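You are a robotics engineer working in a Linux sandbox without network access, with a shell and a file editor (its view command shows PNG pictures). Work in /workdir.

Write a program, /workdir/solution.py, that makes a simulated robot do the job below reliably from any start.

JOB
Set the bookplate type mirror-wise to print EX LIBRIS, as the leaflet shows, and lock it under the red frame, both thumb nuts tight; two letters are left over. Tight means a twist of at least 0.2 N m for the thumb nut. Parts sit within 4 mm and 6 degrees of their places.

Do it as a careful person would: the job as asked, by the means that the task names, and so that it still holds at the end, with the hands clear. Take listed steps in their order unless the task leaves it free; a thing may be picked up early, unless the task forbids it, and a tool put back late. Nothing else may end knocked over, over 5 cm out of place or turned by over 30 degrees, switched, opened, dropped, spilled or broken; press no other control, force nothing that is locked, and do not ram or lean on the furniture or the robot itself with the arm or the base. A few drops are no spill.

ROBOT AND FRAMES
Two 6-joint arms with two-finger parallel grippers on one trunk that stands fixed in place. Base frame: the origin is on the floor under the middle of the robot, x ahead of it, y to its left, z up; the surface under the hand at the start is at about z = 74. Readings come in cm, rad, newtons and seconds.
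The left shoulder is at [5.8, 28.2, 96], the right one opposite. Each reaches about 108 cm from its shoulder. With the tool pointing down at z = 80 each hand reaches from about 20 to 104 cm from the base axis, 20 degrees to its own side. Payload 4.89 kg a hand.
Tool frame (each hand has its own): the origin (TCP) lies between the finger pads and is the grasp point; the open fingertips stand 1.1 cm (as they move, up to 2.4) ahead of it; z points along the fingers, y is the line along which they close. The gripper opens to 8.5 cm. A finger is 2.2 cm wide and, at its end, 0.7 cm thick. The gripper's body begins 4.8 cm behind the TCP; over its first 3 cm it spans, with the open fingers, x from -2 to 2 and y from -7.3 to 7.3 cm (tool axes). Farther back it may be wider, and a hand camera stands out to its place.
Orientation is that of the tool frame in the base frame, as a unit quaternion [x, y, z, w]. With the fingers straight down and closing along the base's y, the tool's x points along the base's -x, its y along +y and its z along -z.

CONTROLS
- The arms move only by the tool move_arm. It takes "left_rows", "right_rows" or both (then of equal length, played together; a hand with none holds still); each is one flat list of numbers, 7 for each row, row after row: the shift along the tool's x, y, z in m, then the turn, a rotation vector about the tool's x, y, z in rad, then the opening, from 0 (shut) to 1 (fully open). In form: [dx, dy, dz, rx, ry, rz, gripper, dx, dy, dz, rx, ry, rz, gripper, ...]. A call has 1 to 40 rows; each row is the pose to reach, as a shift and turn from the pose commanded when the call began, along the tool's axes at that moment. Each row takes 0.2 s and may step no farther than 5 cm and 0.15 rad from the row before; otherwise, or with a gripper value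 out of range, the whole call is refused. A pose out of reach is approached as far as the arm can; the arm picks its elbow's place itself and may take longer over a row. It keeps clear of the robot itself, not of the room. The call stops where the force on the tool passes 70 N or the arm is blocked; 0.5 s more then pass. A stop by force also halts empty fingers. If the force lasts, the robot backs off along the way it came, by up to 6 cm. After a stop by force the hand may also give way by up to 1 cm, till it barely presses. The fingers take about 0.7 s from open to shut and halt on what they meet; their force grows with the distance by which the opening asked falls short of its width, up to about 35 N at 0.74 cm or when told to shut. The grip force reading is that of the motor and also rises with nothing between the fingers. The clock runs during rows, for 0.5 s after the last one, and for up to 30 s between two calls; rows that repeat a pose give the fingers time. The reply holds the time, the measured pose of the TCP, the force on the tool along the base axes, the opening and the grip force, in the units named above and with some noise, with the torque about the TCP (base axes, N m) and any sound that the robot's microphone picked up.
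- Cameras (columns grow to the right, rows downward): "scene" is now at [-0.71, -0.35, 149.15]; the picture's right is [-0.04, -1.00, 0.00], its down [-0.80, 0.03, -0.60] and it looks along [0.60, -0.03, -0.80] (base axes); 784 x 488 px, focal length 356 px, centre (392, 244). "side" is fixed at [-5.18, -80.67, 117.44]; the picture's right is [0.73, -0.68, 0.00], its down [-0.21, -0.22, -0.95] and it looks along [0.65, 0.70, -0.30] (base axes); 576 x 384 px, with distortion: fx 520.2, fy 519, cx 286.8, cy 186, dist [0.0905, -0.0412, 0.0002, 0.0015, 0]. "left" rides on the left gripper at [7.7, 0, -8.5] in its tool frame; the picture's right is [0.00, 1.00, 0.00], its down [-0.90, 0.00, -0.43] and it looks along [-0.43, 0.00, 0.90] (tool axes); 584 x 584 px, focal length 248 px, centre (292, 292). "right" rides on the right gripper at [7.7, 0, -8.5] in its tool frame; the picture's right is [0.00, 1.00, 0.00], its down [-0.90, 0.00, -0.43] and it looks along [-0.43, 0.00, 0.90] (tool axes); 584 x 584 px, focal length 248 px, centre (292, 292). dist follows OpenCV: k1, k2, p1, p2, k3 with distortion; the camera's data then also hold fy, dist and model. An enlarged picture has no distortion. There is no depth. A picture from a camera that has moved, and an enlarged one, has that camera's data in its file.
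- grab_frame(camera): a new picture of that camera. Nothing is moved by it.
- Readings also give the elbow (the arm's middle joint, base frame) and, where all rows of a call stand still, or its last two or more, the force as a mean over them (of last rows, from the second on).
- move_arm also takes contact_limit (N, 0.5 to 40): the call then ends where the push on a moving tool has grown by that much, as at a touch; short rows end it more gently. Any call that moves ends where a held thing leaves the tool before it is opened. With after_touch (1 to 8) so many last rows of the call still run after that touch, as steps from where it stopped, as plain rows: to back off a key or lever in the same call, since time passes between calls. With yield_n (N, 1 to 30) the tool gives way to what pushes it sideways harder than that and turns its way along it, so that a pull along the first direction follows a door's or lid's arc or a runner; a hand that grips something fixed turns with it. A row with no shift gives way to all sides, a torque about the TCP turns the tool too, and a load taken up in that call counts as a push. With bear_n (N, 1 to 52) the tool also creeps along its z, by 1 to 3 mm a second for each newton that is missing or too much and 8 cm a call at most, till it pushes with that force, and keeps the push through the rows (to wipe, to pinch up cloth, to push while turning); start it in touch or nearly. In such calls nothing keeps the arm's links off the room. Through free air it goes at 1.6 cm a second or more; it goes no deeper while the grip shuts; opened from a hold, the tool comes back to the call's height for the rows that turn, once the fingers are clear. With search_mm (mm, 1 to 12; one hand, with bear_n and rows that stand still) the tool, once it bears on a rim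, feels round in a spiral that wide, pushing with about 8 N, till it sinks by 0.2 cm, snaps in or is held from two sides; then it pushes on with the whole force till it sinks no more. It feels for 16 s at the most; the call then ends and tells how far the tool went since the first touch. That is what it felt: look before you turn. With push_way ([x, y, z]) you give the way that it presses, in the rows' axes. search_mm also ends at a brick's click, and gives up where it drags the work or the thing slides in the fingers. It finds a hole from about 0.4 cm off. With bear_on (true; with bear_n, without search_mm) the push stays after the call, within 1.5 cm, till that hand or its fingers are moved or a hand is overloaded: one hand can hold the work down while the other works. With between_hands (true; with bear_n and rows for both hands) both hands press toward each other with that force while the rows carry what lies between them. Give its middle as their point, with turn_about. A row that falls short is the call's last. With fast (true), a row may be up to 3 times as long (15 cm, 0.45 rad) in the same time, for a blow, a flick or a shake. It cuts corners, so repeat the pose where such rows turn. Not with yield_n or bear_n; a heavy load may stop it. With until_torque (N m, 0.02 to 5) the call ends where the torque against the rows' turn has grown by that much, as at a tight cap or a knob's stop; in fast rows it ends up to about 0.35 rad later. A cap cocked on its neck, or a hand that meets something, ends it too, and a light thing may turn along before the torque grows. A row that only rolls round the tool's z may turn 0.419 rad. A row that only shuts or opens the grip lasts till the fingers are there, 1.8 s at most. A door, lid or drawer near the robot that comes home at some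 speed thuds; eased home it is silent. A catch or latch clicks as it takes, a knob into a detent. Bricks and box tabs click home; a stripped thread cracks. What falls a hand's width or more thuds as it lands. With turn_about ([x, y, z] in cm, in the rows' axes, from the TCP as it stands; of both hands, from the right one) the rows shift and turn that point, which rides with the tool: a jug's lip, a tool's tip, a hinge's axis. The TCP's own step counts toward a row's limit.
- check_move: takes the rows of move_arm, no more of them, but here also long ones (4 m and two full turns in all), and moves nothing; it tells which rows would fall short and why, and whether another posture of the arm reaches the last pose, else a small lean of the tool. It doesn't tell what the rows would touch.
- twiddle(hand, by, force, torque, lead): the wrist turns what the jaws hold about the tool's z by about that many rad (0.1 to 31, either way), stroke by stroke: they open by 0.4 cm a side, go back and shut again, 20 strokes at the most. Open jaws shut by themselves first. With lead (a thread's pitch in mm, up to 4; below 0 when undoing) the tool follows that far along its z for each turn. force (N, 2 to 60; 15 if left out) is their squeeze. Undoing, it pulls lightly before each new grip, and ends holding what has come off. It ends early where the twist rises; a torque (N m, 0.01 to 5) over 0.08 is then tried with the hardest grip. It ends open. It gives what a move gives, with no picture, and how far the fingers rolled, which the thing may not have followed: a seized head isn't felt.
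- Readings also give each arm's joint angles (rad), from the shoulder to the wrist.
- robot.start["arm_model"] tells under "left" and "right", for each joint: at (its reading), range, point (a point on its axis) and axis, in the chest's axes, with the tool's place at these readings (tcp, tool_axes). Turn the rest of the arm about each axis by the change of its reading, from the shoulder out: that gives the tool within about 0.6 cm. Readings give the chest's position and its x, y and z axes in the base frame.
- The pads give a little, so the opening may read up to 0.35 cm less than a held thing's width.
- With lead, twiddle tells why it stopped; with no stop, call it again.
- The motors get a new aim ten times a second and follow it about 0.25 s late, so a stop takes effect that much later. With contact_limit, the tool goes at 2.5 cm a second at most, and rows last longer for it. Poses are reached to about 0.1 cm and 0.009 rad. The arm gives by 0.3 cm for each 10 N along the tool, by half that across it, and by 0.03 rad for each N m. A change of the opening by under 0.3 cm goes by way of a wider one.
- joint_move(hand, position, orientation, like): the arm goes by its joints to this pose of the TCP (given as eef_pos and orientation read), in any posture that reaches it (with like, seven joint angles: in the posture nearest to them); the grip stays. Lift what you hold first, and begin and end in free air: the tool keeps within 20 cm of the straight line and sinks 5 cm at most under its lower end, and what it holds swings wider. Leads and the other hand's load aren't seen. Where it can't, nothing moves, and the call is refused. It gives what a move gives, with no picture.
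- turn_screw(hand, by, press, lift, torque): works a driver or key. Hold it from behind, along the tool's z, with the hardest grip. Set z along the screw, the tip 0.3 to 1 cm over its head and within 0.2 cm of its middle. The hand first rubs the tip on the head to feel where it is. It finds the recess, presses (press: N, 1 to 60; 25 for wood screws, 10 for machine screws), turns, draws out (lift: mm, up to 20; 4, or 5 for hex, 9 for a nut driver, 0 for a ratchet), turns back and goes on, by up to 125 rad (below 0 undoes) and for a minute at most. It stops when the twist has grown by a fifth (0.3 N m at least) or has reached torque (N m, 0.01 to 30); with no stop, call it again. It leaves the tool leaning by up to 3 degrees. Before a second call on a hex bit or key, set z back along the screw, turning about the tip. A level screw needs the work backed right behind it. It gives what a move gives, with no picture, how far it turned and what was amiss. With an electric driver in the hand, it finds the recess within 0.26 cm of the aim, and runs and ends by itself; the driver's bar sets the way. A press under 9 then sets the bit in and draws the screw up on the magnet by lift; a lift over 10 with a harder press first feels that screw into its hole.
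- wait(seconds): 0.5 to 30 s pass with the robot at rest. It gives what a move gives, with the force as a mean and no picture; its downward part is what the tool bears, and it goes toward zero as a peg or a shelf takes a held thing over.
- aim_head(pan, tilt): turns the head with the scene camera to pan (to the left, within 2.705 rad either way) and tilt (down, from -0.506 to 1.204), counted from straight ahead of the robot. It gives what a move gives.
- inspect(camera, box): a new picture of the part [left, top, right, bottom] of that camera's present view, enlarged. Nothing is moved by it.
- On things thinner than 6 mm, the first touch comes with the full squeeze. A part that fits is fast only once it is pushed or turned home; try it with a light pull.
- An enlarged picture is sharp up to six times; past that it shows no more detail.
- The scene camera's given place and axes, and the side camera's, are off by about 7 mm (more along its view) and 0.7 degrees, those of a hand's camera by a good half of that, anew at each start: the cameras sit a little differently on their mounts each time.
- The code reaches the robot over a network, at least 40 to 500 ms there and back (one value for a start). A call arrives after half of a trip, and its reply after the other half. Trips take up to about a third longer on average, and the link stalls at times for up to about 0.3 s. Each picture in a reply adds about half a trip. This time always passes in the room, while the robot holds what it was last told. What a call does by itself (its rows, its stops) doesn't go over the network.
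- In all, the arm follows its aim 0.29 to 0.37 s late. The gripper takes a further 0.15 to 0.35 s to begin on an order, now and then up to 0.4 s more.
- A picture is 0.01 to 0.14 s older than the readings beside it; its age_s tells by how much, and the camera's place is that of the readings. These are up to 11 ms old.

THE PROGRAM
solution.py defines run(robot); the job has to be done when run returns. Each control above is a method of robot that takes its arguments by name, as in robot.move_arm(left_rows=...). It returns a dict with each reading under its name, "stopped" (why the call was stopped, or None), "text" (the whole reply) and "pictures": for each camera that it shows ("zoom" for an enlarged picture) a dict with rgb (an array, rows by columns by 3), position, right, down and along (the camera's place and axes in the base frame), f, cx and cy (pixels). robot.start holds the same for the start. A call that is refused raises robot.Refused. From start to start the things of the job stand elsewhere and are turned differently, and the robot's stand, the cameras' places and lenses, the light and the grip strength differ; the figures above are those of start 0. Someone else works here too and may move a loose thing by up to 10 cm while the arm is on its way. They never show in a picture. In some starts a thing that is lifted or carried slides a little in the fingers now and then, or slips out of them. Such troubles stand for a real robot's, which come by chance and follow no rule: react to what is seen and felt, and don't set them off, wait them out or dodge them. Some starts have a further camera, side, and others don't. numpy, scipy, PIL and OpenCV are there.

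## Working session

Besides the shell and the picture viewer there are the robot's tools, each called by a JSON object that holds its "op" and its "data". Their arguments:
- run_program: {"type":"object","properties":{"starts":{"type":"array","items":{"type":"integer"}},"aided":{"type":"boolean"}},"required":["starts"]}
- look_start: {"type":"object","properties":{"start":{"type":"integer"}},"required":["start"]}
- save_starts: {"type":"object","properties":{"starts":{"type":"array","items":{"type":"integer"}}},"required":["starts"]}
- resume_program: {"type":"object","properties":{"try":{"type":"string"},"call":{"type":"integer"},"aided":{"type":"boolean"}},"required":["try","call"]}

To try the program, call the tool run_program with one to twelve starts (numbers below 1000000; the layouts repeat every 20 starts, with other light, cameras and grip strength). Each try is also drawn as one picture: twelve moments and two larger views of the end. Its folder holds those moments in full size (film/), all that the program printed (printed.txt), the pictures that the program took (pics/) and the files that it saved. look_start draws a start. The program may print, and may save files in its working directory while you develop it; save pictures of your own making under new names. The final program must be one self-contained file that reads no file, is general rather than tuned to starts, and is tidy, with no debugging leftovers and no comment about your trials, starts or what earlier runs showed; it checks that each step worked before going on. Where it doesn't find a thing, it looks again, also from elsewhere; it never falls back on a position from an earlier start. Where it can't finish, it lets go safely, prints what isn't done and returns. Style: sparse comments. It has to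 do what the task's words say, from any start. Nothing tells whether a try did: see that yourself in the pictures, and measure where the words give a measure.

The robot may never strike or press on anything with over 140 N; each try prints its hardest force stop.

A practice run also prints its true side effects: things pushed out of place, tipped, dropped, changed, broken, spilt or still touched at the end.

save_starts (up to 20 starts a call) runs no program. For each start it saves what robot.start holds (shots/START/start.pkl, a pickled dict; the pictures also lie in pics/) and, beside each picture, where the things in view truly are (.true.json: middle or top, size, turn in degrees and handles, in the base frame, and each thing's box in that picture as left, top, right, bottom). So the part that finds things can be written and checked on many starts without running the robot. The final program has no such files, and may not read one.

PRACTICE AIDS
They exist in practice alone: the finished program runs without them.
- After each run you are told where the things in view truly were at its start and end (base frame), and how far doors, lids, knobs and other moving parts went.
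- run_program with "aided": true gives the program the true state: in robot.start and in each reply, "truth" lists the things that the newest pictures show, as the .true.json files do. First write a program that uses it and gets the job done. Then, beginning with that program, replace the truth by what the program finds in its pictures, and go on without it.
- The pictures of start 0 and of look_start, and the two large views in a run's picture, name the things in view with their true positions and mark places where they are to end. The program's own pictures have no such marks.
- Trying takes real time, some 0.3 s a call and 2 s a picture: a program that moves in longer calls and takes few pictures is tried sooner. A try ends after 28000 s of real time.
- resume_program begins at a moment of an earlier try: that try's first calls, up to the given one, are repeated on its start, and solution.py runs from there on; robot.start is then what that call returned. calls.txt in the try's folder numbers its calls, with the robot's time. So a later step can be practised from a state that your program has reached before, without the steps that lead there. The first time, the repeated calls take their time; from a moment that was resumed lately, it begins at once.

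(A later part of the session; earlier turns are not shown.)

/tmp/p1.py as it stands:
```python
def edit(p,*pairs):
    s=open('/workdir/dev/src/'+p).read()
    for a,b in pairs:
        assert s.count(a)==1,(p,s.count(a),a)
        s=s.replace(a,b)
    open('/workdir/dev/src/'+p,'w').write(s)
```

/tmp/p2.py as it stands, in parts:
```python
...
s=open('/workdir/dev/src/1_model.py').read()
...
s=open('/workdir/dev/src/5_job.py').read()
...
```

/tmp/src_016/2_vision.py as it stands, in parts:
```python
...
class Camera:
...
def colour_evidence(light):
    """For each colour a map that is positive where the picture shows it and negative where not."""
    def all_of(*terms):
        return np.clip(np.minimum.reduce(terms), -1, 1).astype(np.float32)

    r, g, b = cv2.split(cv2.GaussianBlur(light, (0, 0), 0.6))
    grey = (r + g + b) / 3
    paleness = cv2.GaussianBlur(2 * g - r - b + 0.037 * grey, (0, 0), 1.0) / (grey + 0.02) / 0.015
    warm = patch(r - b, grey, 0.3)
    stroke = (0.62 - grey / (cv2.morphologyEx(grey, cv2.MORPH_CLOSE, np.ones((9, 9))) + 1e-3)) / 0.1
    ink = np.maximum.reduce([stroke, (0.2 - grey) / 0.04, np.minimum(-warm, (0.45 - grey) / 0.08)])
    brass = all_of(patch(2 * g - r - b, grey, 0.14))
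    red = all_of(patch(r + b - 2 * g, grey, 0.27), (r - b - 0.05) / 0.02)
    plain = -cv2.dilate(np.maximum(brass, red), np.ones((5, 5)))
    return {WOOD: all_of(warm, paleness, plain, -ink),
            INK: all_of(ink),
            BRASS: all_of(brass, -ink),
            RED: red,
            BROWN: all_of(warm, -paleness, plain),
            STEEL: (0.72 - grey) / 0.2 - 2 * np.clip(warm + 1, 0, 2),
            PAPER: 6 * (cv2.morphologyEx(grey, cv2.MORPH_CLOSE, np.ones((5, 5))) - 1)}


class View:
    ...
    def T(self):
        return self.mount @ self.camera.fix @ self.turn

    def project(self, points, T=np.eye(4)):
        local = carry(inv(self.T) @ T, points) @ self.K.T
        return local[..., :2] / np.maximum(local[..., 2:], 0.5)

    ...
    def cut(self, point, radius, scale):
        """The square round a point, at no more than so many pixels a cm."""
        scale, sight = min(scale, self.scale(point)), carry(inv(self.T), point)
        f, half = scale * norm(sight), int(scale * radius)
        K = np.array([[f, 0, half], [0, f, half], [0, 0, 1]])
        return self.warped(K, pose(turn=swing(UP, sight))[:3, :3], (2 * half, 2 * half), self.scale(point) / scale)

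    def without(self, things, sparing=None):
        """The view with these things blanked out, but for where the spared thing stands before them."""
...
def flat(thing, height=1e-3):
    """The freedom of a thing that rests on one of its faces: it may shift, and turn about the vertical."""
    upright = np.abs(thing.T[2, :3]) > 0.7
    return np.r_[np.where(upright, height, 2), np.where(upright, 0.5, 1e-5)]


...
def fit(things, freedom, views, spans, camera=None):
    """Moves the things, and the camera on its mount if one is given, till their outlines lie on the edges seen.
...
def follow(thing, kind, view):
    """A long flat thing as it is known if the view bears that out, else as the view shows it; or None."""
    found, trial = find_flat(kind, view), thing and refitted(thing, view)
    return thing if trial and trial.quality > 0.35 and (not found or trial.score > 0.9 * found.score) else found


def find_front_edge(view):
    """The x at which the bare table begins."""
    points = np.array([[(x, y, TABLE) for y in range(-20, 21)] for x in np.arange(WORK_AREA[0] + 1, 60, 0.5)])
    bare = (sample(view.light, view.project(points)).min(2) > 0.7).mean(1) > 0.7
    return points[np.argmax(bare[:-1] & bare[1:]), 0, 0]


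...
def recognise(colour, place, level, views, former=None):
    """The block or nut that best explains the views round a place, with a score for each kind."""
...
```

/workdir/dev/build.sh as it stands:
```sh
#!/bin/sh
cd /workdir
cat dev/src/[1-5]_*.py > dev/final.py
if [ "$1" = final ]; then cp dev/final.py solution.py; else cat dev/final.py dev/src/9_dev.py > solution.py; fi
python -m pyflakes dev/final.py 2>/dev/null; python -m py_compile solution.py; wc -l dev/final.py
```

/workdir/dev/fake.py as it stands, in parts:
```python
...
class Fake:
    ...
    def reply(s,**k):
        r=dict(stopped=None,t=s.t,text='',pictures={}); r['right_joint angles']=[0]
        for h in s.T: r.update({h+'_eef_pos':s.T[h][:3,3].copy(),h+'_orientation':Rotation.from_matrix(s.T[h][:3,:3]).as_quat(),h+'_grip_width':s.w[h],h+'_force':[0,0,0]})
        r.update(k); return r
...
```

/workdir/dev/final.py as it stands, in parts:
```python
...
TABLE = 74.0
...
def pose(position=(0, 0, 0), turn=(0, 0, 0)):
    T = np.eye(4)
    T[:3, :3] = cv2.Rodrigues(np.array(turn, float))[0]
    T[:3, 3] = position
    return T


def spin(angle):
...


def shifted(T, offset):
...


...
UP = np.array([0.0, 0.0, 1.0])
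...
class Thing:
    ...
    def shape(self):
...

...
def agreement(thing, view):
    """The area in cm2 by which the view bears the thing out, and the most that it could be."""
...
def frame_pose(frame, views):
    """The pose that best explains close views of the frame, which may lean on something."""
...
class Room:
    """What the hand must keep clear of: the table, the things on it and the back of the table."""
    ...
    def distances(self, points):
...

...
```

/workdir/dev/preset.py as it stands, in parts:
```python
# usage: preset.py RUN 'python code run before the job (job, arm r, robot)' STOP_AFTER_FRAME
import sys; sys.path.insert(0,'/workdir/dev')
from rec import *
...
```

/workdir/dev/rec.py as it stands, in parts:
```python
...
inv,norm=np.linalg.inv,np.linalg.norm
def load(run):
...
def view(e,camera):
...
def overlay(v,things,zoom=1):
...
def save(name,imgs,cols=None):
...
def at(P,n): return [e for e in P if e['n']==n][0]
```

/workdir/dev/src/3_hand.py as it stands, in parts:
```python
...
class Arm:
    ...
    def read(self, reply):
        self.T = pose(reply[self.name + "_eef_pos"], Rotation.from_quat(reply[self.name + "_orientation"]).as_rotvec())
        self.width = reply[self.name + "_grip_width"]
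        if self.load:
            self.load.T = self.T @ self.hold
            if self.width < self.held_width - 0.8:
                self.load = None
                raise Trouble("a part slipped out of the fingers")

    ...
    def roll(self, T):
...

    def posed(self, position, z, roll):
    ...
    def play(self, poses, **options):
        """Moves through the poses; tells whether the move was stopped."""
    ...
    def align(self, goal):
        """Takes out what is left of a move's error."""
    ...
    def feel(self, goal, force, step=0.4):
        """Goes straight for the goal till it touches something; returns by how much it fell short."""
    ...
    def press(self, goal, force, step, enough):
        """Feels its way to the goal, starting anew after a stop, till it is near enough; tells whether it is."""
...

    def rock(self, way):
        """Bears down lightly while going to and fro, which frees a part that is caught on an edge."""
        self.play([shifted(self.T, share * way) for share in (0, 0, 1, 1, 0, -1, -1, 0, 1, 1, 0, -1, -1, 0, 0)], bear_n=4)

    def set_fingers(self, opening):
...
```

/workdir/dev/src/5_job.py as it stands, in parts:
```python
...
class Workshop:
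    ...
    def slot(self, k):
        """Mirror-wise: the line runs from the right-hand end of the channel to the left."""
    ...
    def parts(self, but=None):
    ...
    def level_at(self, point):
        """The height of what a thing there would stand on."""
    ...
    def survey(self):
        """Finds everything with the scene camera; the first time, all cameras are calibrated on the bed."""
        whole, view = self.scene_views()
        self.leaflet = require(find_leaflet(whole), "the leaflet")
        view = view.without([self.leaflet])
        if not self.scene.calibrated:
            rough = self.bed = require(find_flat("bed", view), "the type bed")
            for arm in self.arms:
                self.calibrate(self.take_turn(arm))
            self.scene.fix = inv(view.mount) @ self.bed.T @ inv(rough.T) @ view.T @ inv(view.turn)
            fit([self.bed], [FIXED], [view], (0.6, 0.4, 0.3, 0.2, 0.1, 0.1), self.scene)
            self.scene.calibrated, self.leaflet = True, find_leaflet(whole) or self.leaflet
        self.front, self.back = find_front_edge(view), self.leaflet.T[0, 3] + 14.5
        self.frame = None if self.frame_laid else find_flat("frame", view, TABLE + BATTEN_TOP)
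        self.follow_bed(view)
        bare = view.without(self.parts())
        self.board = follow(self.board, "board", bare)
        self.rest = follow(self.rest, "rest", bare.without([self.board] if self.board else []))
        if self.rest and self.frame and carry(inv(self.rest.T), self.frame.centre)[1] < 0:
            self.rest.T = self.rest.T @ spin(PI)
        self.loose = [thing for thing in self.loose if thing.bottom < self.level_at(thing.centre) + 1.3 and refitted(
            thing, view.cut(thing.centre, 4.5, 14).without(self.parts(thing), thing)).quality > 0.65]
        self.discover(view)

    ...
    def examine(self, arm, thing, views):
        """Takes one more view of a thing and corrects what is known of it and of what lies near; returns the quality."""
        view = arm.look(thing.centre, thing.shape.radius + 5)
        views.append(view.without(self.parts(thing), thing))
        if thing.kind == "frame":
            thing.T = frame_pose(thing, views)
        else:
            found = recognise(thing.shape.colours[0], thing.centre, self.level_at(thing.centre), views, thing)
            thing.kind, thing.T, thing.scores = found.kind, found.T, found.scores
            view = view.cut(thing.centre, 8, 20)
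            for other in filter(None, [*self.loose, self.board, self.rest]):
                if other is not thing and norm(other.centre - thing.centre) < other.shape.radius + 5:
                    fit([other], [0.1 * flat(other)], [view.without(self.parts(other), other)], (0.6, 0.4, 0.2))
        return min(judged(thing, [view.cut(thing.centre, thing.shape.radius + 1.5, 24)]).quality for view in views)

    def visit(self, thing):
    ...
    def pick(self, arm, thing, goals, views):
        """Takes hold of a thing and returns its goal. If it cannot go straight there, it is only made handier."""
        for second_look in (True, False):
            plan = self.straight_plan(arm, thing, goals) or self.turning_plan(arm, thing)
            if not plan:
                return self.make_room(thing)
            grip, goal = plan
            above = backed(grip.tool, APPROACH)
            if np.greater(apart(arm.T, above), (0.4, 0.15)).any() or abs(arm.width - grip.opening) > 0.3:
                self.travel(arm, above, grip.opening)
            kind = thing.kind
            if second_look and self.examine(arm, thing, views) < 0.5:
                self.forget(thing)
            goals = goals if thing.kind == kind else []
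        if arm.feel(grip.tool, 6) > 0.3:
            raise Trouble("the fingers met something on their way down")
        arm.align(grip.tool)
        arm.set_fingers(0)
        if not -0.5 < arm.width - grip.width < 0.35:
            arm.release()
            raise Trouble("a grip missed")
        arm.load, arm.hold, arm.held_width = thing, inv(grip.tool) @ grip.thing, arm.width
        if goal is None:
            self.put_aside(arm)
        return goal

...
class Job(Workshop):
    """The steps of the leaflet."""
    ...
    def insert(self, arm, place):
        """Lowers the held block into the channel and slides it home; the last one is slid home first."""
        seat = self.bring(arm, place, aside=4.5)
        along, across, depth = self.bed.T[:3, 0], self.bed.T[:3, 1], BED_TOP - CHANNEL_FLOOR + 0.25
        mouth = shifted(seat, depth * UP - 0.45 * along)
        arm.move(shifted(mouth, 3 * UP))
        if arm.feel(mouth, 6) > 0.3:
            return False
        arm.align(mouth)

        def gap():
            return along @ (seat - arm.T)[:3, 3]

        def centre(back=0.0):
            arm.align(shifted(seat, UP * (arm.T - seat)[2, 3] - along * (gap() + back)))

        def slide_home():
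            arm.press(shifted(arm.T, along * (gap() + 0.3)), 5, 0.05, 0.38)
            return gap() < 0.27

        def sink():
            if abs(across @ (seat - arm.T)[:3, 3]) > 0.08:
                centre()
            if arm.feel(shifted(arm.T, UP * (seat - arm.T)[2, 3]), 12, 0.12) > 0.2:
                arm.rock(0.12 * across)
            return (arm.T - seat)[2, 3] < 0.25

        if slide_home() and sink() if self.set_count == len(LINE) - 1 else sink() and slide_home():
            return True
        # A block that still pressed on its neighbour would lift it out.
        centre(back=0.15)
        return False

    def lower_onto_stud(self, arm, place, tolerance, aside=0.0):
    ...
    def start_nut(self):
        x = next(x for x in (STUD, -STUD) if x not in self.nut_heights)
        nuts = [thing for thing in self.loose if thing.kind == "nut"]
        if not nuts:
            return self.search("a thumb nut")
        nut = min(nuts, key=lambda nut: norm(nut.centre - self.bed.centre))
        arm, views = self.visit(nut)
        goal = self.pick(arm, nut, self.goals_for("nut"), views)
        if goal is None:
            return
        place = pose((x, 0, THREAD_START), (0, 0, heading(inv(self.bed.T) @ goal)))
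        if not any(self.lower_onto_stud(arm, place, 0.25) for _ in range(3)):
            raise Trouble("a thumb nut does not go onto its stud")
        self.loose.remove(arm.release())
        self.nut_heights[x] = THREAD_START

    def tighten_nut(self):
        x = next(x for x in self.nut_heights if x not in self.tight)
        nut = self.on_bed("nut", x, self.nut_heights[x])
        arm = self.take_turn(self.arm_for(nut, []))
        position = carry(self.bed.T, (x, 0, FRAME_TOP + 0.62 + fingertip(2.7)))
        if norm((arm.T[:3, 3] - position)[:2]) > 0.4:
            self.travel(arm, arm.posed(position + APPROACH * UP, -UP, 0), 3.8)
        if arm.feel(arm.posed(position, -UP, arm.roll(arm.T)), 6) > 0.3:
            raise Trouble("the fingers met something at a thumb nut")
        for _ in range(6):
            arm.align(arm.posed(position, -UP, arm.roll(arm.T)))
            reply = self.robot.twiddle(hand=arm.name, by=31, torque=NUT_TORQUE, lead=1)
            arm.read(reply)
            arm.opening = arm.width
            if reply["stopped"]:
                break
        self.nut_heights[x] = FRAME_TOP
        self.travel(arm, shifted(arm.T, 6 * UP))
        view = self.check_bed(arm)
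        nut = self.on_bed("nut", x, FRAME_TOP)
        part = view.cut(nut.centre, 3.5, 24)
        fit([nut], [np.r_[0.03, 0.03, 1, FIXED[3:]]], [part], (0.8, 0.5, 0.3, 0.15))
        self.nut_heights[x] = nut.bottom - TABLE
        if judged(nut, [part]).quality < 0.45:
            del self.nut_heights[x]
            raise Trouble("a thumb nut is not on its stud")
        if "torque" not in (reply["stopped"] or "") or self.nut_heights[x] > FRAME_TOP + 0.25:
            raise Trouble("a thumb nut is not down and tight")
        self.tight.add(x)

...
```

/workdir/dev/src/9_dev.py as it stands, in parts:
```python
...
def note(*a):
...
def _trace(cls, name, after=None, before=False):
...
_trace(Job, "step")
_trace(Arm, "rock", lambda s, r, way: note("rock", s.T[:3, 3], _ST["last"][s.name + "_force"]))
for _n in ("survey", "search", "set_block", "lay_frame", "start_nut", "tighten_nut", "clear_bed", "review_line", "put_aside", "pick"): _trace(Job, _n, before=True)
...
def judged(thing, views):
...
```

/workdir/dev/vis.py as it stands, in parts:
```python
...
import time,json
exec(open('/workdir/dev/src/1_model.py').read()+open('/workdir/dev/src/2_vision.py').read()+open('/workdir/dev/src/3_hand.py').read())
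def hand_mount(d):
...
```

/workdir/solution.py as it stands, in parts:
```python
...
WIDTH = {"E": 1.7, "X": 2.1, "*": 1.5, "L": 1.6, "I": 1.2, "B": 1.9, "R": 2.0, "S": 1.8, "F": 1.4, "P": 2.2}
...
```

```bash
cd /workdir; cat > /tmp/e3.py <<'EOF'
exec(open('/tmp/p1.py').read())
edit('2_vision.py',
 ('''    plain = -cv2.dilate''','''    bluish = np.clip((b - (r + g) / 2) / (grey + 0.02) / 0.045 - 1, -1, 1.5)
    plain = -cv2.dilate'''),
 ('STEEL: (0.72 - grey) / 0.2 - 2 * np.clip(warm + 1, 0, 2),','STEEL: (0.72 - grey) / 0.2 + bluish - 2 * np.clip(warm + 1, 0, 2),'),
 ('''    return thing if trial and trial.quality > 0.35 and (not found or trial.score > 0.9 * found.score) else found
''','''    if not trial or trial.quality < 0.35:
        return found
    return found if found and norm(found.centre - thing.centre) < 15 and trial.score < 0.9 * found.score else thing
'''))
edit('3_hand.py',
 ('''        self.width = reply[self.name + "_grip_width"]
''','''        self.width, self.force = reply[self.name + "_grip_width"], np.array(reply[self.name + "_force"])
'''),
 ('''    def rock(self, way):
        """Bears down lightly while going to and fro, which frees a part that is caught on an edge."""
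        self.play([shifted(self.T, share * way) for share in (0, 0, 1, 1, 0, -1, -1, 0, 1, 1, 0, -1, -1, 0, 0)], bear_n=4)
''','''    def give_way(self, axis):
        """Bears down lightly and goes along the axis to where it is pushed, which frees a part caught on a bevel."""
        self.play([shifted(self.T, np.clip(0.035 * axis @ self.force, -0.12, 0.12) * axis)] * 5, bear_n=7)
'''))
edit('5_job.py',
 ('''        view = view.without([self.leaflet])
        if not self.scene.calibrated:''','''        view, self.front = view.without([self.leaflet]), find_front_edge(view)
        view.seen[int(view.project((self.front, 0, TABLE))[1]):] = 0
        if not self.scene.calibrated:'''),
 ('self.front, self.back = find_front_edge(view), self.leaflet.T[0, 3] + 14.5','self.back = self.leaflet.T[0, 3] + 14.5'),
 ('        if arm.feel(grip.tool, 6) > 0.3:','        if not arm.press(grip.tool, 5, 0.4, 0.3):'),
 ('        if arm.feel(arm.posed(position, -UP, arm.roll(arm.T)), 6) > 0.3:','        if not arm.press(arm.posed(position, -UP, arm.roll(arm.T)), 5, 0.4, 0.3):'),
 ('self.lower_onto_stud(arm, place, 0.25)','self.lower_onto_stud(arm, place, 0.15)'),
 ('''        def gap():
            return along @ (seat - arm.T)[:3, 3]

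        def centre(back=0.0):
            arm.align(shifted(seat, UP * (arm.T - seat)[2, 3] - along * (gap() + back)))

        def slide_home():
            arm.press(shifted(arm.T, along * (gap() + 0.3)), 5, 0.05, 0.38)
            return gap() < 0.27

        def sink():
            if abs(across @ (seat - arm.T)[:3, 3]) > 0.08:
                centre()
            if arm.feel(shifted(arm.T, UP * (seat - arm.T)[2, 3]), 12, 0.12) > 0.2:
                arm.rock(0.12 * across)
            return (arm.T - seat)[2, 3] < 0.25
''','''        def to_go(way):
            return way @ (seat - arm.T)[:3, 3]

        def slide_home():
            arm.press(shifted(arm.T, along * (to_go(along) + 0.3)), 5, 0.05, 0.38)
            return to_go(along) < 0.27

        def sink():
            if abs(to_go(across)) > 0.08:
                arm.align(shifted(arm.T, across * to_go(across)))
            arm.feel(shifted(arm.T, UP * to_go(UP)), 12, 0.12)
            for _ in range(6):
                if to_go(-UP) > 0.2:
                    arm.give_way(across)
            return to_go(-UP) < 0.25
'''),
 ('''        centre(back=0.15)
''','''        arm.align(mouth)
'''))
edit('9_dev.py',('''_trace(Arm, "rock", lambda s, r, way: note("rock", s.T[:3, 3], _ST["last"][s.name + "_force"]))''','''_trace(Arm, "give_way", lambda s, r, way: note("give_way", s.T[:3, 3], "across %.2f F %.1f" % (way @ s.T[:3, 3], way @ s.force), s.force))'''))
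EOF
python /tmp/e3.py && dev/build.sh; cat dev/preset.py; cat > /tmp/a4.py <<'EOF'
import sys; sys.path.insert(0,'/workdir/dev')
from rec import *
start,R,P=load('017_start105')
E=[e for e in P if e['cam']=='left'][:6]; cam=S.Camera(); V=[view(e,cam) for e in E]
b=S.Thing('bed',S.pose((57,-3.1,74),(0,0,np.radians(-16)))); S.fit([b],[S.flat(b)],V,(1.8,1.4,1,.6,.3,.15,.1),cam)
vs=[view(at(P,n),cam) for n in (263,267)]
p=np.array([54.67,5.04,74.6]); t=S.recognise(S.WOOD,p,74,vs[:1]); print(t.kind,t.quality,t.centre,t.T[2,:3]); 
print([S.judged(t,[v.cut(t.centre,t.shape.radius+1.5,24)]).quality for v in vs])
t2=S.recognise(S.WOOD,p,74,vs,t); print(t2.kind,t2.quality,t2.centre,t2.T[2,:3],t2.scores); print([S.judged(t2,[v.cut(t.centre,t.shape.radius+1.5,24)]).quality for v in vs])
ims=[]
for v in vs:
    c=v.cut(p,4,24); ims+=[overlay(c,[t],2),overlay(c,[t2],2),cv2.resize(np.dstack([np.uint8(c.evidence[k]*127+127) for k in(S.WOOD,S.BROWN,S.INK)]),None,fx=2,fy=2)]
save('a105.png',ims,3)
EOF
python /tmp/a4.py
```

```text
1627 dev/final.py
# usage: preset.py RUN 'python code run before the job (job, arm r, robot)' STOP_AFTER_FRAME
import sys; sys.path.insert(0,'/workdir/dev')
from rec import *
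import os
run=sys.argv[1]; cache=f'/tmp/preset_{run}.pkl'
if not os.path.exists(cache):
    st,R=pickle.load(open(f'/workdir/runs/{run}/rec.pkl','rb'))
    class Rep:
        start=st; Refused=KeyError; i=0
        def __getattr__(s,name):
            def call(**k):
                n,kk,r=R[s.i]; s.i+=1; assert n==name,(n,name,s.i)
                return {**r,'pictures':{c:{**p,'rgb':cv2.imdecode(p['rgb'],1)} for c,p in r['pictures'].items()}}
            return call
    job=S.Job(Rep()); job.survey()
    pickle.dump(([(c.fix,c.white) for c in (job.scene,job.arms[0].camera,job.arms[1].camera)],job.bed.T),open(cache,'wb'))
cams,bed=pickle.load(open(cache,'rb'))
open('/workdir/solution.py','a').write(f'''
_init2 = Job.__init__
def _i2(job, robot):
    _init2(job, robot)
    for c, (f, w) in zip((job.scene, job.arms[0].camera, job.arms[1].camera), {[(f.tolist(),w.tolist()) for f,w in cams]}):
        c.fix, c.white, c.calibrated = np.array(f), np.array(w), True
    job.bed, job.set_count = Thing("bed", np.array({bed.tolist()})), 9
    job.back = 90; job.leaflet = Thing("leaflet", shifted(spin(-PI/2) @ LEAN, (95, 0, 74)))
    r = job.arms[1]; r.opening = 0
    {sys.argv[2]}
Job.__init__ = _i2
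if {sys.argv[3]}: Job.left_to_do = lambda s: [] if s.frame_laid else ["frame"]
''')
I 0.9642334 [54.67  5.04 74.58] [-1. -0. -0.]
[np.float32(0.9661975), np.float32(0.15569568)]
L 0.61873496 [54.66  5.04 74.54] [-1.  0.  0.] {'*': np.float64(-0.043379266314836684), 'L': np.float64(0.0), 'X': np.float64(-1.0378175372697314), 'P': np.float64(-1.3248462703026078), 'R': np.float64(-1.3157799979390319), 'B': np.float64(-1.4173848184870366), 'E': np.float64(-0.7050867298990156), 'S': np.float64(-1.0502150036477644), 'I': np.float64(-0.24571052721643838), 'F': np.float64(-0.12005916765833291)}
[np.float32(0.9462706), np.float32(0.22437106)]
```

View /workdir/my/a105.png

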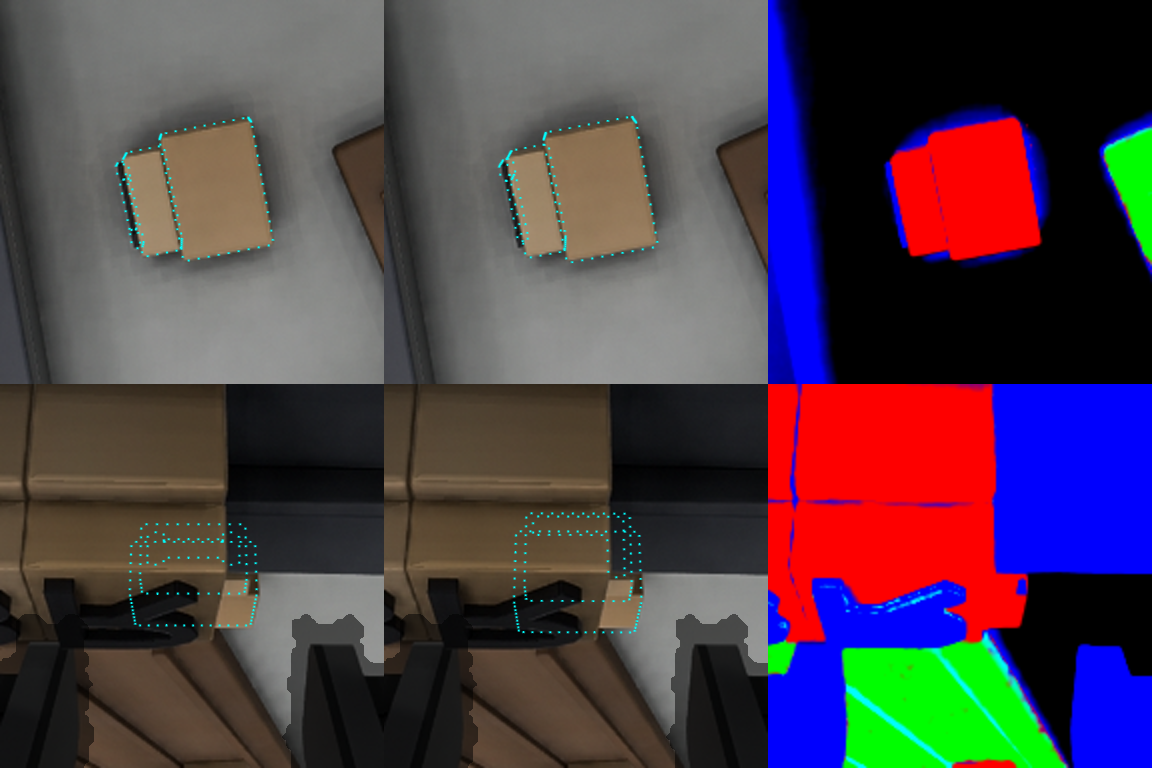

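```bash
cd /workdir; cat > /tmp/e4.py <<'EOF'
exec(open('/tmp/p1.py').read())
edit('5_job.py',
 ('''        views.append(view.without(self.parts(thing), thing))
        if thing.kind == "frame":
            thing.T = frame_pose(thing, views)
        else:
''','''        views.append(view.without(self.parts(thing), thing))
        if thing.kind == "frame":
            thing.T = frame_pose(thing, views)
        else:
            if Room([self.bed], self.back).distances(np.linspace(thing.centre, view.T[:3, 3], 40)).min() < 0.1:
                views[-1] = views[-1].without([self.bed])
'''),
 ('''        return min(judged(thing, [view.cut(thing.centre, thing.shape.radius + 1.5, 24)]).quality for view in views)
''','''        first, *later = [view.cut(thing.centre, thing.shape.radius + 1.5, 24) for view in views]
        return min(judged(thing, [view]).quality for view in [first] + [v for v in later if agreement(thing, v)[1] > 2.5])
'''))
EOF
python /tmp/e4.py && dev/build.sh; cat >> /tmp/a4.py <<'EOF'
class A: pass
j=S.Job.__new__(S.Job); j.bed=b; j.back=88.7; j.set_count=7; j.loose=[t]; j.frame=j.board=j.rest=None; j.nut_heights={}
for flip in (0,np.pi):
    j.bed=S.Thing('bed',b.T@S.spin(flip)); print(j.slot(0).centre)
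j.bed=b; t=S.recognise(S.WOOD,p,74,vs[:1]); j.loose=[t]; V=[]
for v in vs:
    a=A(); a.look=lambda *x: v; print(j.examine(a,t,V),t.kind,t.centre,t.T[2,:3],S.agreement(t,V[-1]),S.Room([b],88).distances(np.linspace(t.centre,v.T[:3,3],40)).min())
EOF
python /tmp/a4.py | tail -4
```

```text
1630 dev/final.py
[63.49 -4.92 76.86]
[50.57 -1.27 76.86]
0.962925 I [54.66  5.04 74.6 ] [-1.   -0.01 -0.01] [7.55 7.93] 3.687957560104593
0.95354444 F [54.66  5.05 74.57] [ 1.   -0.03 -0.  ] [0.65 1.42] 0.10385734345295415
```

```bash
cd /workdir; cat > /tmp/e5.py <<'EOF'
exec(open('/tmp/p1.py').read())
edit('5_job.py',
 ('''            if Room([self.bed], self.back).distances(np.linspace(thing.centre, view.T[:3, 3], 40)).min() < 0.1:
                views[-1] = views[-1].without([self.bed])
            found = recognise(thing.shape.colours[0], thing.centre, self.level_at(thing.centre), views, thing)
''','''            level, sight = self.level_at(thing.centre), np.linspace(thing.centre, view.T[:3, 3], 40)
            if level < TABLE + 1 and Room([self.bed], self.back).distances(sight).min() < 0.45:
                views[-1] = views[-1].without([self.bed])
            found = recognise(thing.shape.colours[0], thing.centre, level, views, thing)
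'''))
EOF
python /tmp/e5.py && dev/build.sh; python /tmp/a4.py | tail -2
cat >> solution.py <<'EOF'

_bring = Job.bring
_bias = itertools.cycle([0.1, -0.1, 0.15, -0.15, 0.12, -0.12, 0.2, -0.2, 0.13]); _seen = {}
def _b(s, arm, place, aside):
    seat = _bring(s, arm, place, aside)
    if arm.load.kind in WIDTH and s.set_count not in _seen:
        _seen[s.set_count] = b = next(_bias); note("BIAS", b); return shifted(seat, b * s.bed.T[:3, 1])
    return seat
Job.bring = _b
Job.left_to_do = lambda s: [] if s.set_count == 9 and s.reviewed else ["type"]
EOF
```

```text
1631 dev/final.py
0.962925 I [54.66  5.04 74.6 ] [-1.   -0.01 -0.01] [7.55 7.93] 3.687957560104593
0.9533696 F [54.66  5.05 74.55] [ 1.   -0.01 -0.01] [0.67 0.8 ] 0.10249868885223755
```

{"op": "run_program", "data": {"starts": [103,109,108,85], "aided": true}}

```text
start 103: the program ran to its end; ended at 802 s after 364 calls; force stops 0; side effects: none; picture: runs/018_start103/film.png
truly, at the start (base frame, cm): type bed middle [53.9, -5.1, 76.6], turned -90.0 degrees; letter e block middle [53.0, 16.9, 75.4], turned -18.0 degrees; letter x block middle [80.1, 31.8, 75.4], turned -19.0 degrees; star block middle [48.2, 11.8, 75.4], turned 5.0 degrees; letter l block middle [53.1, 39.3, 74.8], turned -180.0 degrees; letter i block middle [63.1, 8.5, 75.4], turned 54.0 degrees; letter b block middle [70.3, 8.1, 75.4], turned 64.0 degrees; letter r block middle [60.2, 10.7, 75.0], turned 36.0 degrees; letter i block middle [73.0, 30.4, 75.4], turned -128.0 degrees; letter s block middle [54.0, 10.2, 75.4], turned 103.0 degrees; locking frame middle [66.6, -31.9, 76.3], turned -87.0 degrees; thumb nut middle [51.2, -43.8, 74.7], turned 95.0 degrees; thumb nut middle [62.8, -5.1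, 74.7], turned 2.0 degrees; letter p block middle [65.0, 31.6, 76.2], turned -90.0 degrees; letter f block middle [58.0, 29.3, 76.2], turned -90.0 degrees; type board middle [61.5, 27.0, 74.5], turned -90.0 degrees
truly, at the end (base frame, cm): type bed middle [53.9, -5.1, 76.6], turned -90.0 degrees; letter e block middle [53.9, -11.8, 76.8], turned -90.0 degrees; letter x block middle [53.9, -9.9, 76.8], turned -90.0 degrees; star block middle [53.9, -8.1, 76.8], turned -90.0 degrees; letter l block middle [53.8, -6.6, 76.8], turned -90.0 degrees; letter i block middle [53.9, -5.2, 76.8], turned -90.0 degrees; letter b block middle [53.8, -3.6, 76.8], turned -90.0 degrees; letter r block middle [53.9, -1.7, 76.8], turned -90.0 degrees; letter i block middle [53.8, -0.1, 76.8], turned 90.0 degrees; letter s block middle [53.9, 1.4, 76.8], turned 90.0 degrees; locking frame middle [66.6, -31.9, 76.3], turned -87.0 degrees; thumb nut middle [51.2, -43.8, 74.7], turned 95.0 degrees; thumb nut middle [62.8, -5.1, 74.7], turned 2.0 degrees
The forme is set and locked.
t 802.1 real 909

start 109: the program ran to its end; ended at 683 s after 305 calls; force stops 0; side effects: none; picture: runs/018_start109/film.png
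truly, at the start (base frame, cm): type bed middle [59.5, -12.0, 76.6], turned -126.0 degrees; letter e block middle [52.3, 4.8, 75.4], turned 38.0 degrees; letter x block middle [62.8, 3.4, 75.4], turned -163.0 degrees; star block middle [75.0, 27.9, 76.3], turned -133.0 degrees; letter l block middle [75.4, 37.8, 75.4], turned -135.0 degrees; letter i block middle [82.5, 34.6, 75.4], turned 0.0 degrees; letter b block middle [61.6, 19.4, 75.4], turned -72.0 degrees; letter r block middle [59.7, 31.9, 75.4], turned -134.0 degrees; letter i block middle [82.3, 25.3, 75.4], turned -91.0 degrees; letter s block middle [79.0, -9.0, 75.4], turned -57.0 degrees; locking frame middle [73.1, -40.5, 76.3], turned -82.0 degrees; thumb nut middle [73.0, -15.1, 74.7], turned -27.0 degrees; thumb nut middle [47.9, -29.7, 74.7], turned 170.0 degrees; letter f block middle [68.0, 19.3, 76.2], turned -90.0 degrees; frame rest middle [70.2, -40.9, 75.0], turned -82.0 degrees; type board middle [71.5, 17.0, 74.5], turned -90.0 degrees
truly, at the end (base frame, cm): type bed middle [59.5, -12.0, 76.6], turned -126.0 degrees; letter e block middle [55.6, -17.4, 76.8], turned -126.0 degrees; letter x block middle [56.7, -15.9, 76.8], turned 54.0 degrees; star block middle [57.8, -14.5, 76.8], turned 54.0 degrees; letter l block middle [58.7, -13.2, 76.8], turned -126.0 degrees; letter i block middle [62.5, -7.9, 76.8], turned 54.0 degrees; letter b block middle [60.4, -10.8, 76.8], turned -126.0 degrees; letter r block middle [61.6, -9.2, 76.8], turned -126.0 degrees; letter i block middle [59.5, -12.1, 76.8], turned -126.0 degrees; letter s block middle [63.4, -6.7, 76.8], turned 54.0 degrees; locking frame middle [73.1, -40.5, 76.3], turned -82.0 degrees; thumb nut middle [73.0, -15.1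, 74.7], turned -27.0 degrees; thumb nut middle [47.9, -29.7, 74.7], turned 170.0 degrees
The forme is set and locked.
t 683.2 real 789

start 108: the program ran to its end; ended at 665 s after 326 calls; force stops 0; side effects: none; picture: runs/018_start108/film.png
truly, at the start (base frame, cm): type bed middle [52.7, 10.4, 76.6], turned 178.0 degrees; letter e block middle [77.9, 39.1, 75.4], turned -15.0 degrees; letter x block middle [53.8, 54.0, 75.4], turned -45.0 degrees; star block middle [78.8, 48.6, 75.4], turned 6.0 degrees; letter l block middle [73.9, 18.5, 75.4], turned -76.0 degrees; letter i block middle [68.4, 15.6, 75.4], turned -99.0 degrees; letter b block middle [55.7, 48.1, 75.4], turned 149.0 degrees; letter r block middle [74.6, 31.6, 75.4], turned -176.0 degrees; letter i block middle [73.8, 21.9, 75.8], turned 39.0 degrees; letter s block middle [71.9, 7.9, 75.4], turned 96.0 degrees; locking frame middle [66.8, -20.6, 76.3], turned -77.0 degrees; thumb nut middle [57.6, -0.7, 74.7], turned -132.0 degrees; thumb nut middle [80.3, -17.4, 74.7], turned 23.0 degrees; frame rest middle [63.9, -21.3, 75.0], turned -77.0 degrees; letter f block middle [63.0, 39.3, 76.2], turned -90.0 degrees; letter p block middle [70.0, 41.6, 76.2], turned -90.0 degrees
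truly, at the end (base frame, cm): type bed middle [52.7, 10.4, 76.6], turned 178.0 degrees; letter e block middle [59.4, 10.2, 76.8], turned -2.0 degrees; letter x block middle [57.5, 10.2, 76.8], turned -2.0 degrees; star block middle [55.7, 10.3, 76.8], turned -2.0 degrees; letter l block middle [54.2, 10.3, 76.8], turned -2.0 degrees; letter i block middle [52.8, 10.4, 76.8], turned -2.0 degrees; letter b block middle [51.2, 10.4, 76.8], turned -2.0 degrees; letter r block middle [49.2, 10.5, 76.8], turned -2.0 degrees; letter i block middle [47.6, 10.6, 76.8], turned -2.0 degrees; letter s block middle [46.1, 10.7, 76.8], turned 178.0 degrees; locking frame middle [66.8, -20.6, 76.3], turned -77.0 degrees; thumb nut middle [57.6, -0.7, 74.7], turned -132.0 degrees; thumb nut middle [80.3, -17.4, 74.7], turned 23.0 degrees; letter f block middle [63.0, 39.3, 76.2], turned -90.0 degrees
Looking again: a part is not where it was
The forme is set and locked.
t 665.0 real 782

start 85: the program ran to its end; ended at 763 s after 424 calls; force stops 0; side effects: none; picture: runs/018_start85/film.png
truly, at the start (base frame, cm): type bed middle [57.0, -3.1, 76.6], turned -16.0 degrees; letter e block middle [49.5, 41.2, 75.4], turned -11.0 degrees; letter x block middle [47.3, 13.9, 75.4], turned 33.0 degrees; star block middle [70.6, 15.4, 75.3], turned 99.0 degrees; letter l block middle [74.8, 31.1, 75.4], turned -38.0 degrees; letter i block middle [47.7, 7.7, 75.4], turned -62.0 degrees; letter b block middle [61.6, 45.1, 75.4], turned 60.0 degrees; letter r block middle [47.9, 35.2, 75.4], turned -148.0 degrees; letter i block middle [54.6, 5.0, 74.6], turned -103.0 degrees; letter s block middle [65.8, -14.7, 75.4], turned -31.0 degrees; locking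 frame middle [65.4, -37.1, 76.3], turned -87.0 degrees; thumb nut middle [58.6, -16.0, 74.7], turned -113.0 degrees; thumb nut middle [51.6, -34.7, 74.7], turned 49.0 degrees; letter p block middle [65.0, 26.6, 76.2], turned -90.0 degrees; letter f block middle [58.0, 24.3, 76.2], turned -90.0 degrees; type board middle [61.5, 22.0, 74.5], turned -90.0 degrees
truly, at the end (base frame, cm): type bed middle [57.1, -3.1, 76.6], turned -16.0 degrees; letter e block middle [63.5, -4.9, 76.8], turned -16.0 degrees; letter x block middle [61.7, -4.5, 76.8], turned -16.0 degrees; star block middle [60.0, -4.0, 76.8], turned 164.0 degrees; letter l block middle [58.5, -3.6, 76.8], turned -16.0 degrees; letter i block middle [57.1, -3.1, 76.8], turned -16.0 degrees; letter b block middle [55.6, -2.8, 76.8], turned -16.0 degrees; letter r block middle [53.8, -2.2, 76.8], turned -16.0 degrees; letter i block middle [52.2, -1.8, 76.8], turned 164.0 degrees; letter s block middle [50.8, -1.3, 76.8], turned -16.0 degrees; locking frame middle [65.4, -37.1, 76.3], turned -87.0 degrees; thumb nut middle [58.6, -16.0, 74.7], turned -113.0 degrees; thumb nut middle [51.6, -34.7, 74.7], turned 49.0 degrees
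The forme is set and locked.
t 763.4 real 923
```

```bash
cd /workdir; for s in 103 109 108 85; do echo == $s; awk '/BIAS/{printf "\nB%s ", $3; f=1} /check_line/{f=0} f&&/feel12/{printf "sink%s ", $4} f&&/give_way/{gsub(/[\[\]]/," "); printf "g(z%s a%s F%s) ", $5,$7,$9} f&&/hold #/{printf "RETRY "} f&&/feel5/{printf "slide%s ", $4}' runs/018_start$s/dev.txt; echo; done; grep -h "cal \|check_bed" runs/018_start103/dev.txt | cut -c1-170 | head -12;  grep -B4 -A3 TROUBLE runs/018_start108/dev.txt | cut -c1-200
```

```text
== 103

B0.1 sink-0.02 slide0.21 
B-0.1 sink0.09 slide0.26 
B0.15 sink0.49 g(z79.18 a53.92 F-2.7) g(z78.66 a53.90 F-2.6) slide0.23 
B-0.15 sink0.01 slide0.19 
B0.12 sink-0.00 slide0.26 
B-0.12 sink-0.01 slide0.23 
B0.2 sink0.43 g(z79.25 a53.93 F-4.1) g(z79.19 a53.88 F-2.8) g(z78.7 a53.86 F-1.6) slide0.23 
B-0.2 sink0.20 slide0.25 
B0.13 slide0.18 sink0.54 g(z79.24 a53.97 F-2.2) g(z79.22 a53.92 F-1.4) g(z79.17 a53.87 F-1.6) g(z78.68 a53.85 F-0.3) 
== 109

B0.1 sink0.33 g(z78.79 a55.22 F-0.3) slide0.07 
B-0.1 sink-0.02 slide0.10 
B0.15 sink0.46 g(z79.21 a55.22 F-2.1) g(z78.72 a55.15 F-1.7) slide0.21 
B-0.15 sink0.06 slide0.32 
B0.12 sink-0.05 slide0.24 
B-0.12 sink0.43 g(z78.63 a55.17 F3.2) slide0.20 
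B0.2 sink0.48 g(z79.26 a55.35 F-2.1) g(z78.82 a55.31 F-0.6) slide0.14 
B-0.2 sink0.43 g(z78.7 a55.23 F0.7) slide0.33 
B0.13 slide0.20 sink0.54 g(z78.84 a55.22 F0.8) 
== 108

B0.1 sink0.08 slide0.19 
B-0.1 sink0.00 slide0.26 
B0.15 sink0.14 slide0.26 
B-0.15 sink-0.02 slide0.21 
B0.12 sink0.04 slide0.13 
B-0.12 sink0.53 g(z79.25 a12.37 F3.7) g(z79.16 a12.45 F3.0) g(z78.67 a12.48 F-2.0) slide0.24 
B0.2 sink0.38 g(z78.77 a12.41 F-3.8) slide0.30 
B-0.2 sink0.34 g(z78.75 a12.35 F4.7) slide0.37 
B0.13 slide0.13 sink0.10 
== 85

B0.1 sink0.13 slide0.19 
B-0.1 sink0.00 slide0.18 
B0.15 sink0.65 g(z79.39 a12.83 F-2.4) g(z79.38 a12.82 F0.3) g(z79.38 a12.81 F0.1) g(z79.38 a12.80 F1.4) g(z79.38 a12.80 F0.3) g(z79.38 a12.79 F0.5) RETRY sink0.05 slide0.17 
B-0.15 sink0.50 g(z79.1 a12.46 F4.5) g(z78.86 a12.48 F0.4) slide0.14 
B0.12 sink0.08 slide0.24 
B-0.12 sink0.58 g(z78.94 a12.46 F3.0) g(z78.77 a12.49 F1.7) slide0.20 
B0.2 sink0.55 g(z78.89 a12.52 F-3.9) slide0.54 
B-0.2 sink0.55 g(z79.27 a12.37 F4.4) g(z78.73 a12.42 F0.2) slide0.16 
B0.13 slide0.17 sink0.54 g(z78.8 a12.50 F-0.7) 
  50    cal left [ 0.26  0.01 -0.19] [ 0.13 -0.21  0.15] bed@[53.84 -5.08 76.55] tilt0 yaw-89.6 q0.00 | true type b err[-0.06  0.02 -0.05] tilt0 yaw-90.0
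  91    cal right [-0.16 -0.27  0.44] [-0.31 -0.15  0.05] bed@[53.86 -5.07 76.55] tilt0 yaw-89.6 q0.00 | true type b err[-0.04  0.03 -0.05] tilt0 yaw-90.0
 151   check_bed #58 bed[-0.04 -0.02 -0.  ][ 0.   -0.    0.04]|0.92
 173   check_bed #69 bed[-0.02  0.02 -0.  ][ 0.   -0.   -0.02]|0.96
 204   check_bed #85 bed[ 0.07  0.   -0.  ][-0.   -0.   -0.08]|0.92
 223   check_bed #94 bed[-0.09 -0.01 -0.  ][ 0.   -0.    0.08]|0.96
 254   check_bed #110 bed[ 0.08 -0.04 -0.  ][-0.   -0.   -0.12]|0.91
 281   check_bed #123 bed[ 0.    0.05 -0.  ][-0.   -0.    0.11]|0.97
 356   check_bed #160 bed[ 0.04  0.06 -0.  ][-0.    0.   -0.19]|0.91
 374   check_bed #168 bed[-0.03 -0.04  0.  ][0.  0.  0.2]|0.96
 462   check_bed #203 bed[-0.05 -0.03 -0.  ][-0.   -0.    0.02]|0.89
 484   check_bed #214 bed[ 0.03  0.03 -0.  ][ 0. -0.  0.]|0.96
 168  > set_block #73
 175   exam1 #76 0.84 X@[53.82 54.   75.44] tilt0 yaw135.0 q0.84 | true x bloc err[0.02 0.   0.04] tilt0 yaw-45.0
 175   > pick #76 l X@[53.82 54.   75.44] tilt0 yaw135.0 q0.84  
 181    exam2 #79 -0.89 X@[53.82 54.   75.39] tilt0 yaw134.7 q-0.89 | true x bloc err[ 3.62  4.9  -0.01] tilt0 yaw-46.0
 181  TROUBLE a part is not where it was
 181   > survey #79
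 192  found bed(52,10,0|0.92) frame(66,-20,0|0.93) board(66,37,0|0.77) rest(64,-21,0|0.69) P(70,41,0|0.89) *(78,48,0|0.92) R(74,31,0|0.89) F(63,39,0|0.86) I(73,21,21|0.90) B(55,48,0|0.85) S(71,7,0|0.8
 192  > review_line #88
```

```bash
cd /workdir; dev/build.sh; sed -n 364,368p runs/017_start107/calls.txt; python dev/preset.py 017_start107 'pass' False && tail -8 solution.py | cut -c1-200
```

```text
1631 dev/final.py
364 706.4 s move_arm
365 708.5 s move_arm
366 711.9 s move_arm
367 717.1 s move_arm
368 717.3 s grab_frame
    for c, (f, w) in zip((job.scene, job.arms[0].camera, job.arms[1].camera), [([[0.9998950641038116, -0.002041368585680816, -0.014342022002927356, -0.33140629870665334], [0.0021296066679005903, 0.999
        c.fix, c.white, c.calibrated = np.array(f), np.array(w), True
    job.bed, job.set_count = Thing("bed", np.array([[-0.9633601717398768, 0.26821107267469135, -7.573564798644491e-08, 73.47517500535704], [-0.2682110726746945, -0.9633601717398782, 3.799190104544871e
    job.back = 90; job.leaflet = Thing("leaflet", shifted(spin(-PI/2) @ LEAN, (95, 0, 74)))
    r = job.arms[1]; r.opening = 0
    pass
Job.__init__ = _i2
if False: Job.left_to_do = lambda s: [] if s.frame_laid else ["frame"]
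```

{"op": "resume_program", "data": {"try": "017_start107", "call": 366, "aided": true}}

```text
start 107: the program ran to its end; ended at 1346 s after 193 calls; force stops 0; side effects: none; picture: runs/019_start107/film.png
truly, at the start (base frame, cm): type bed middle [73.4, -10.0, 76.6], turned -164.0 degrees; letter e block middle [73.7, 9.2, 75.4], turned -87.0 degrees; letter x block middle [68.6, 37.3, 75.4], turned -17.0 degrees; star block middle [60.3, 19.6, 75.4], turned 38.0 degrees; letter l block middle [66.8, 42.9, 75.4], turned 102.0 degrees; letter i block middle [76.8, 36.5, 76.2], turned -92.0 degrees; letter b block middle [59.9, 31.3, 75.4], turned 157.0 degrees; letter r block middle [89.7, 30.2, 75.4], turned -2.0 degrees; letter i block middle [87.6, 34.9, 75.4], turned -96.0 degrees; letter s block middle [78.4, 1.7, 75.4], turned 84.0 degrees; locking frame middle [77.4, -31.5, 76.3], turned -87.0 degrees; thumb nut middle [64.3, 4.5, 74.7], turned 162.0 degrees; thumb nut middle [69.1, -40.8, 75.5], turned 141.0 degrees; frame rest middle [74.4, -31.7, 75.0], turned -87.0 degrees; letter f block middle [73.0, 29.3, 76.2], turned -90.0 degrees; type board middle [76.5, 27.0, 74.5], turned -90.0 degrees
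truly, at the end (base frame, cm): type bed middle [73.4, -9.9, 76.6], turned -164.0 degrees; letter e block middle [67.0, -11.8, 76.8], turned -164.0 degrees; letter x block middle [68.8, -11.3, 76.8], turned 16.0 degrees; star block middle [70.5, -10.8, 76.8], turned 16.0 degrees; letter l block middle [72.0, -10.4, 76.8], turned -164.0 degrees; letter i block middle [83.0, 6.4, 75.3], turned -178.0 degrees; letter b block middle [70.8, 2.2, 75.4], turned -173.0 degrees; letter r block middle [77.0, -9.0, 76.8], turned -164.0 degrees; letter i block middle [74.5, -9.6, 76.0], turned -164.0 degrees; letter s block middle [78.4, 1.7, 75.4], turned 84.0 degrees; locking frame middle [73.4, -10.0, 77.6], turned 16.0 degrees; thumb nut middle [63.9, -12.6, 78.7], turned -162.0 degrees; thumb nut middle [82.9, -7.2, 78.7], turned 144.0 degrees
Looking again: a part slipped out of the fingers
The forme is set and locked.
t 1346.2 real 709
```

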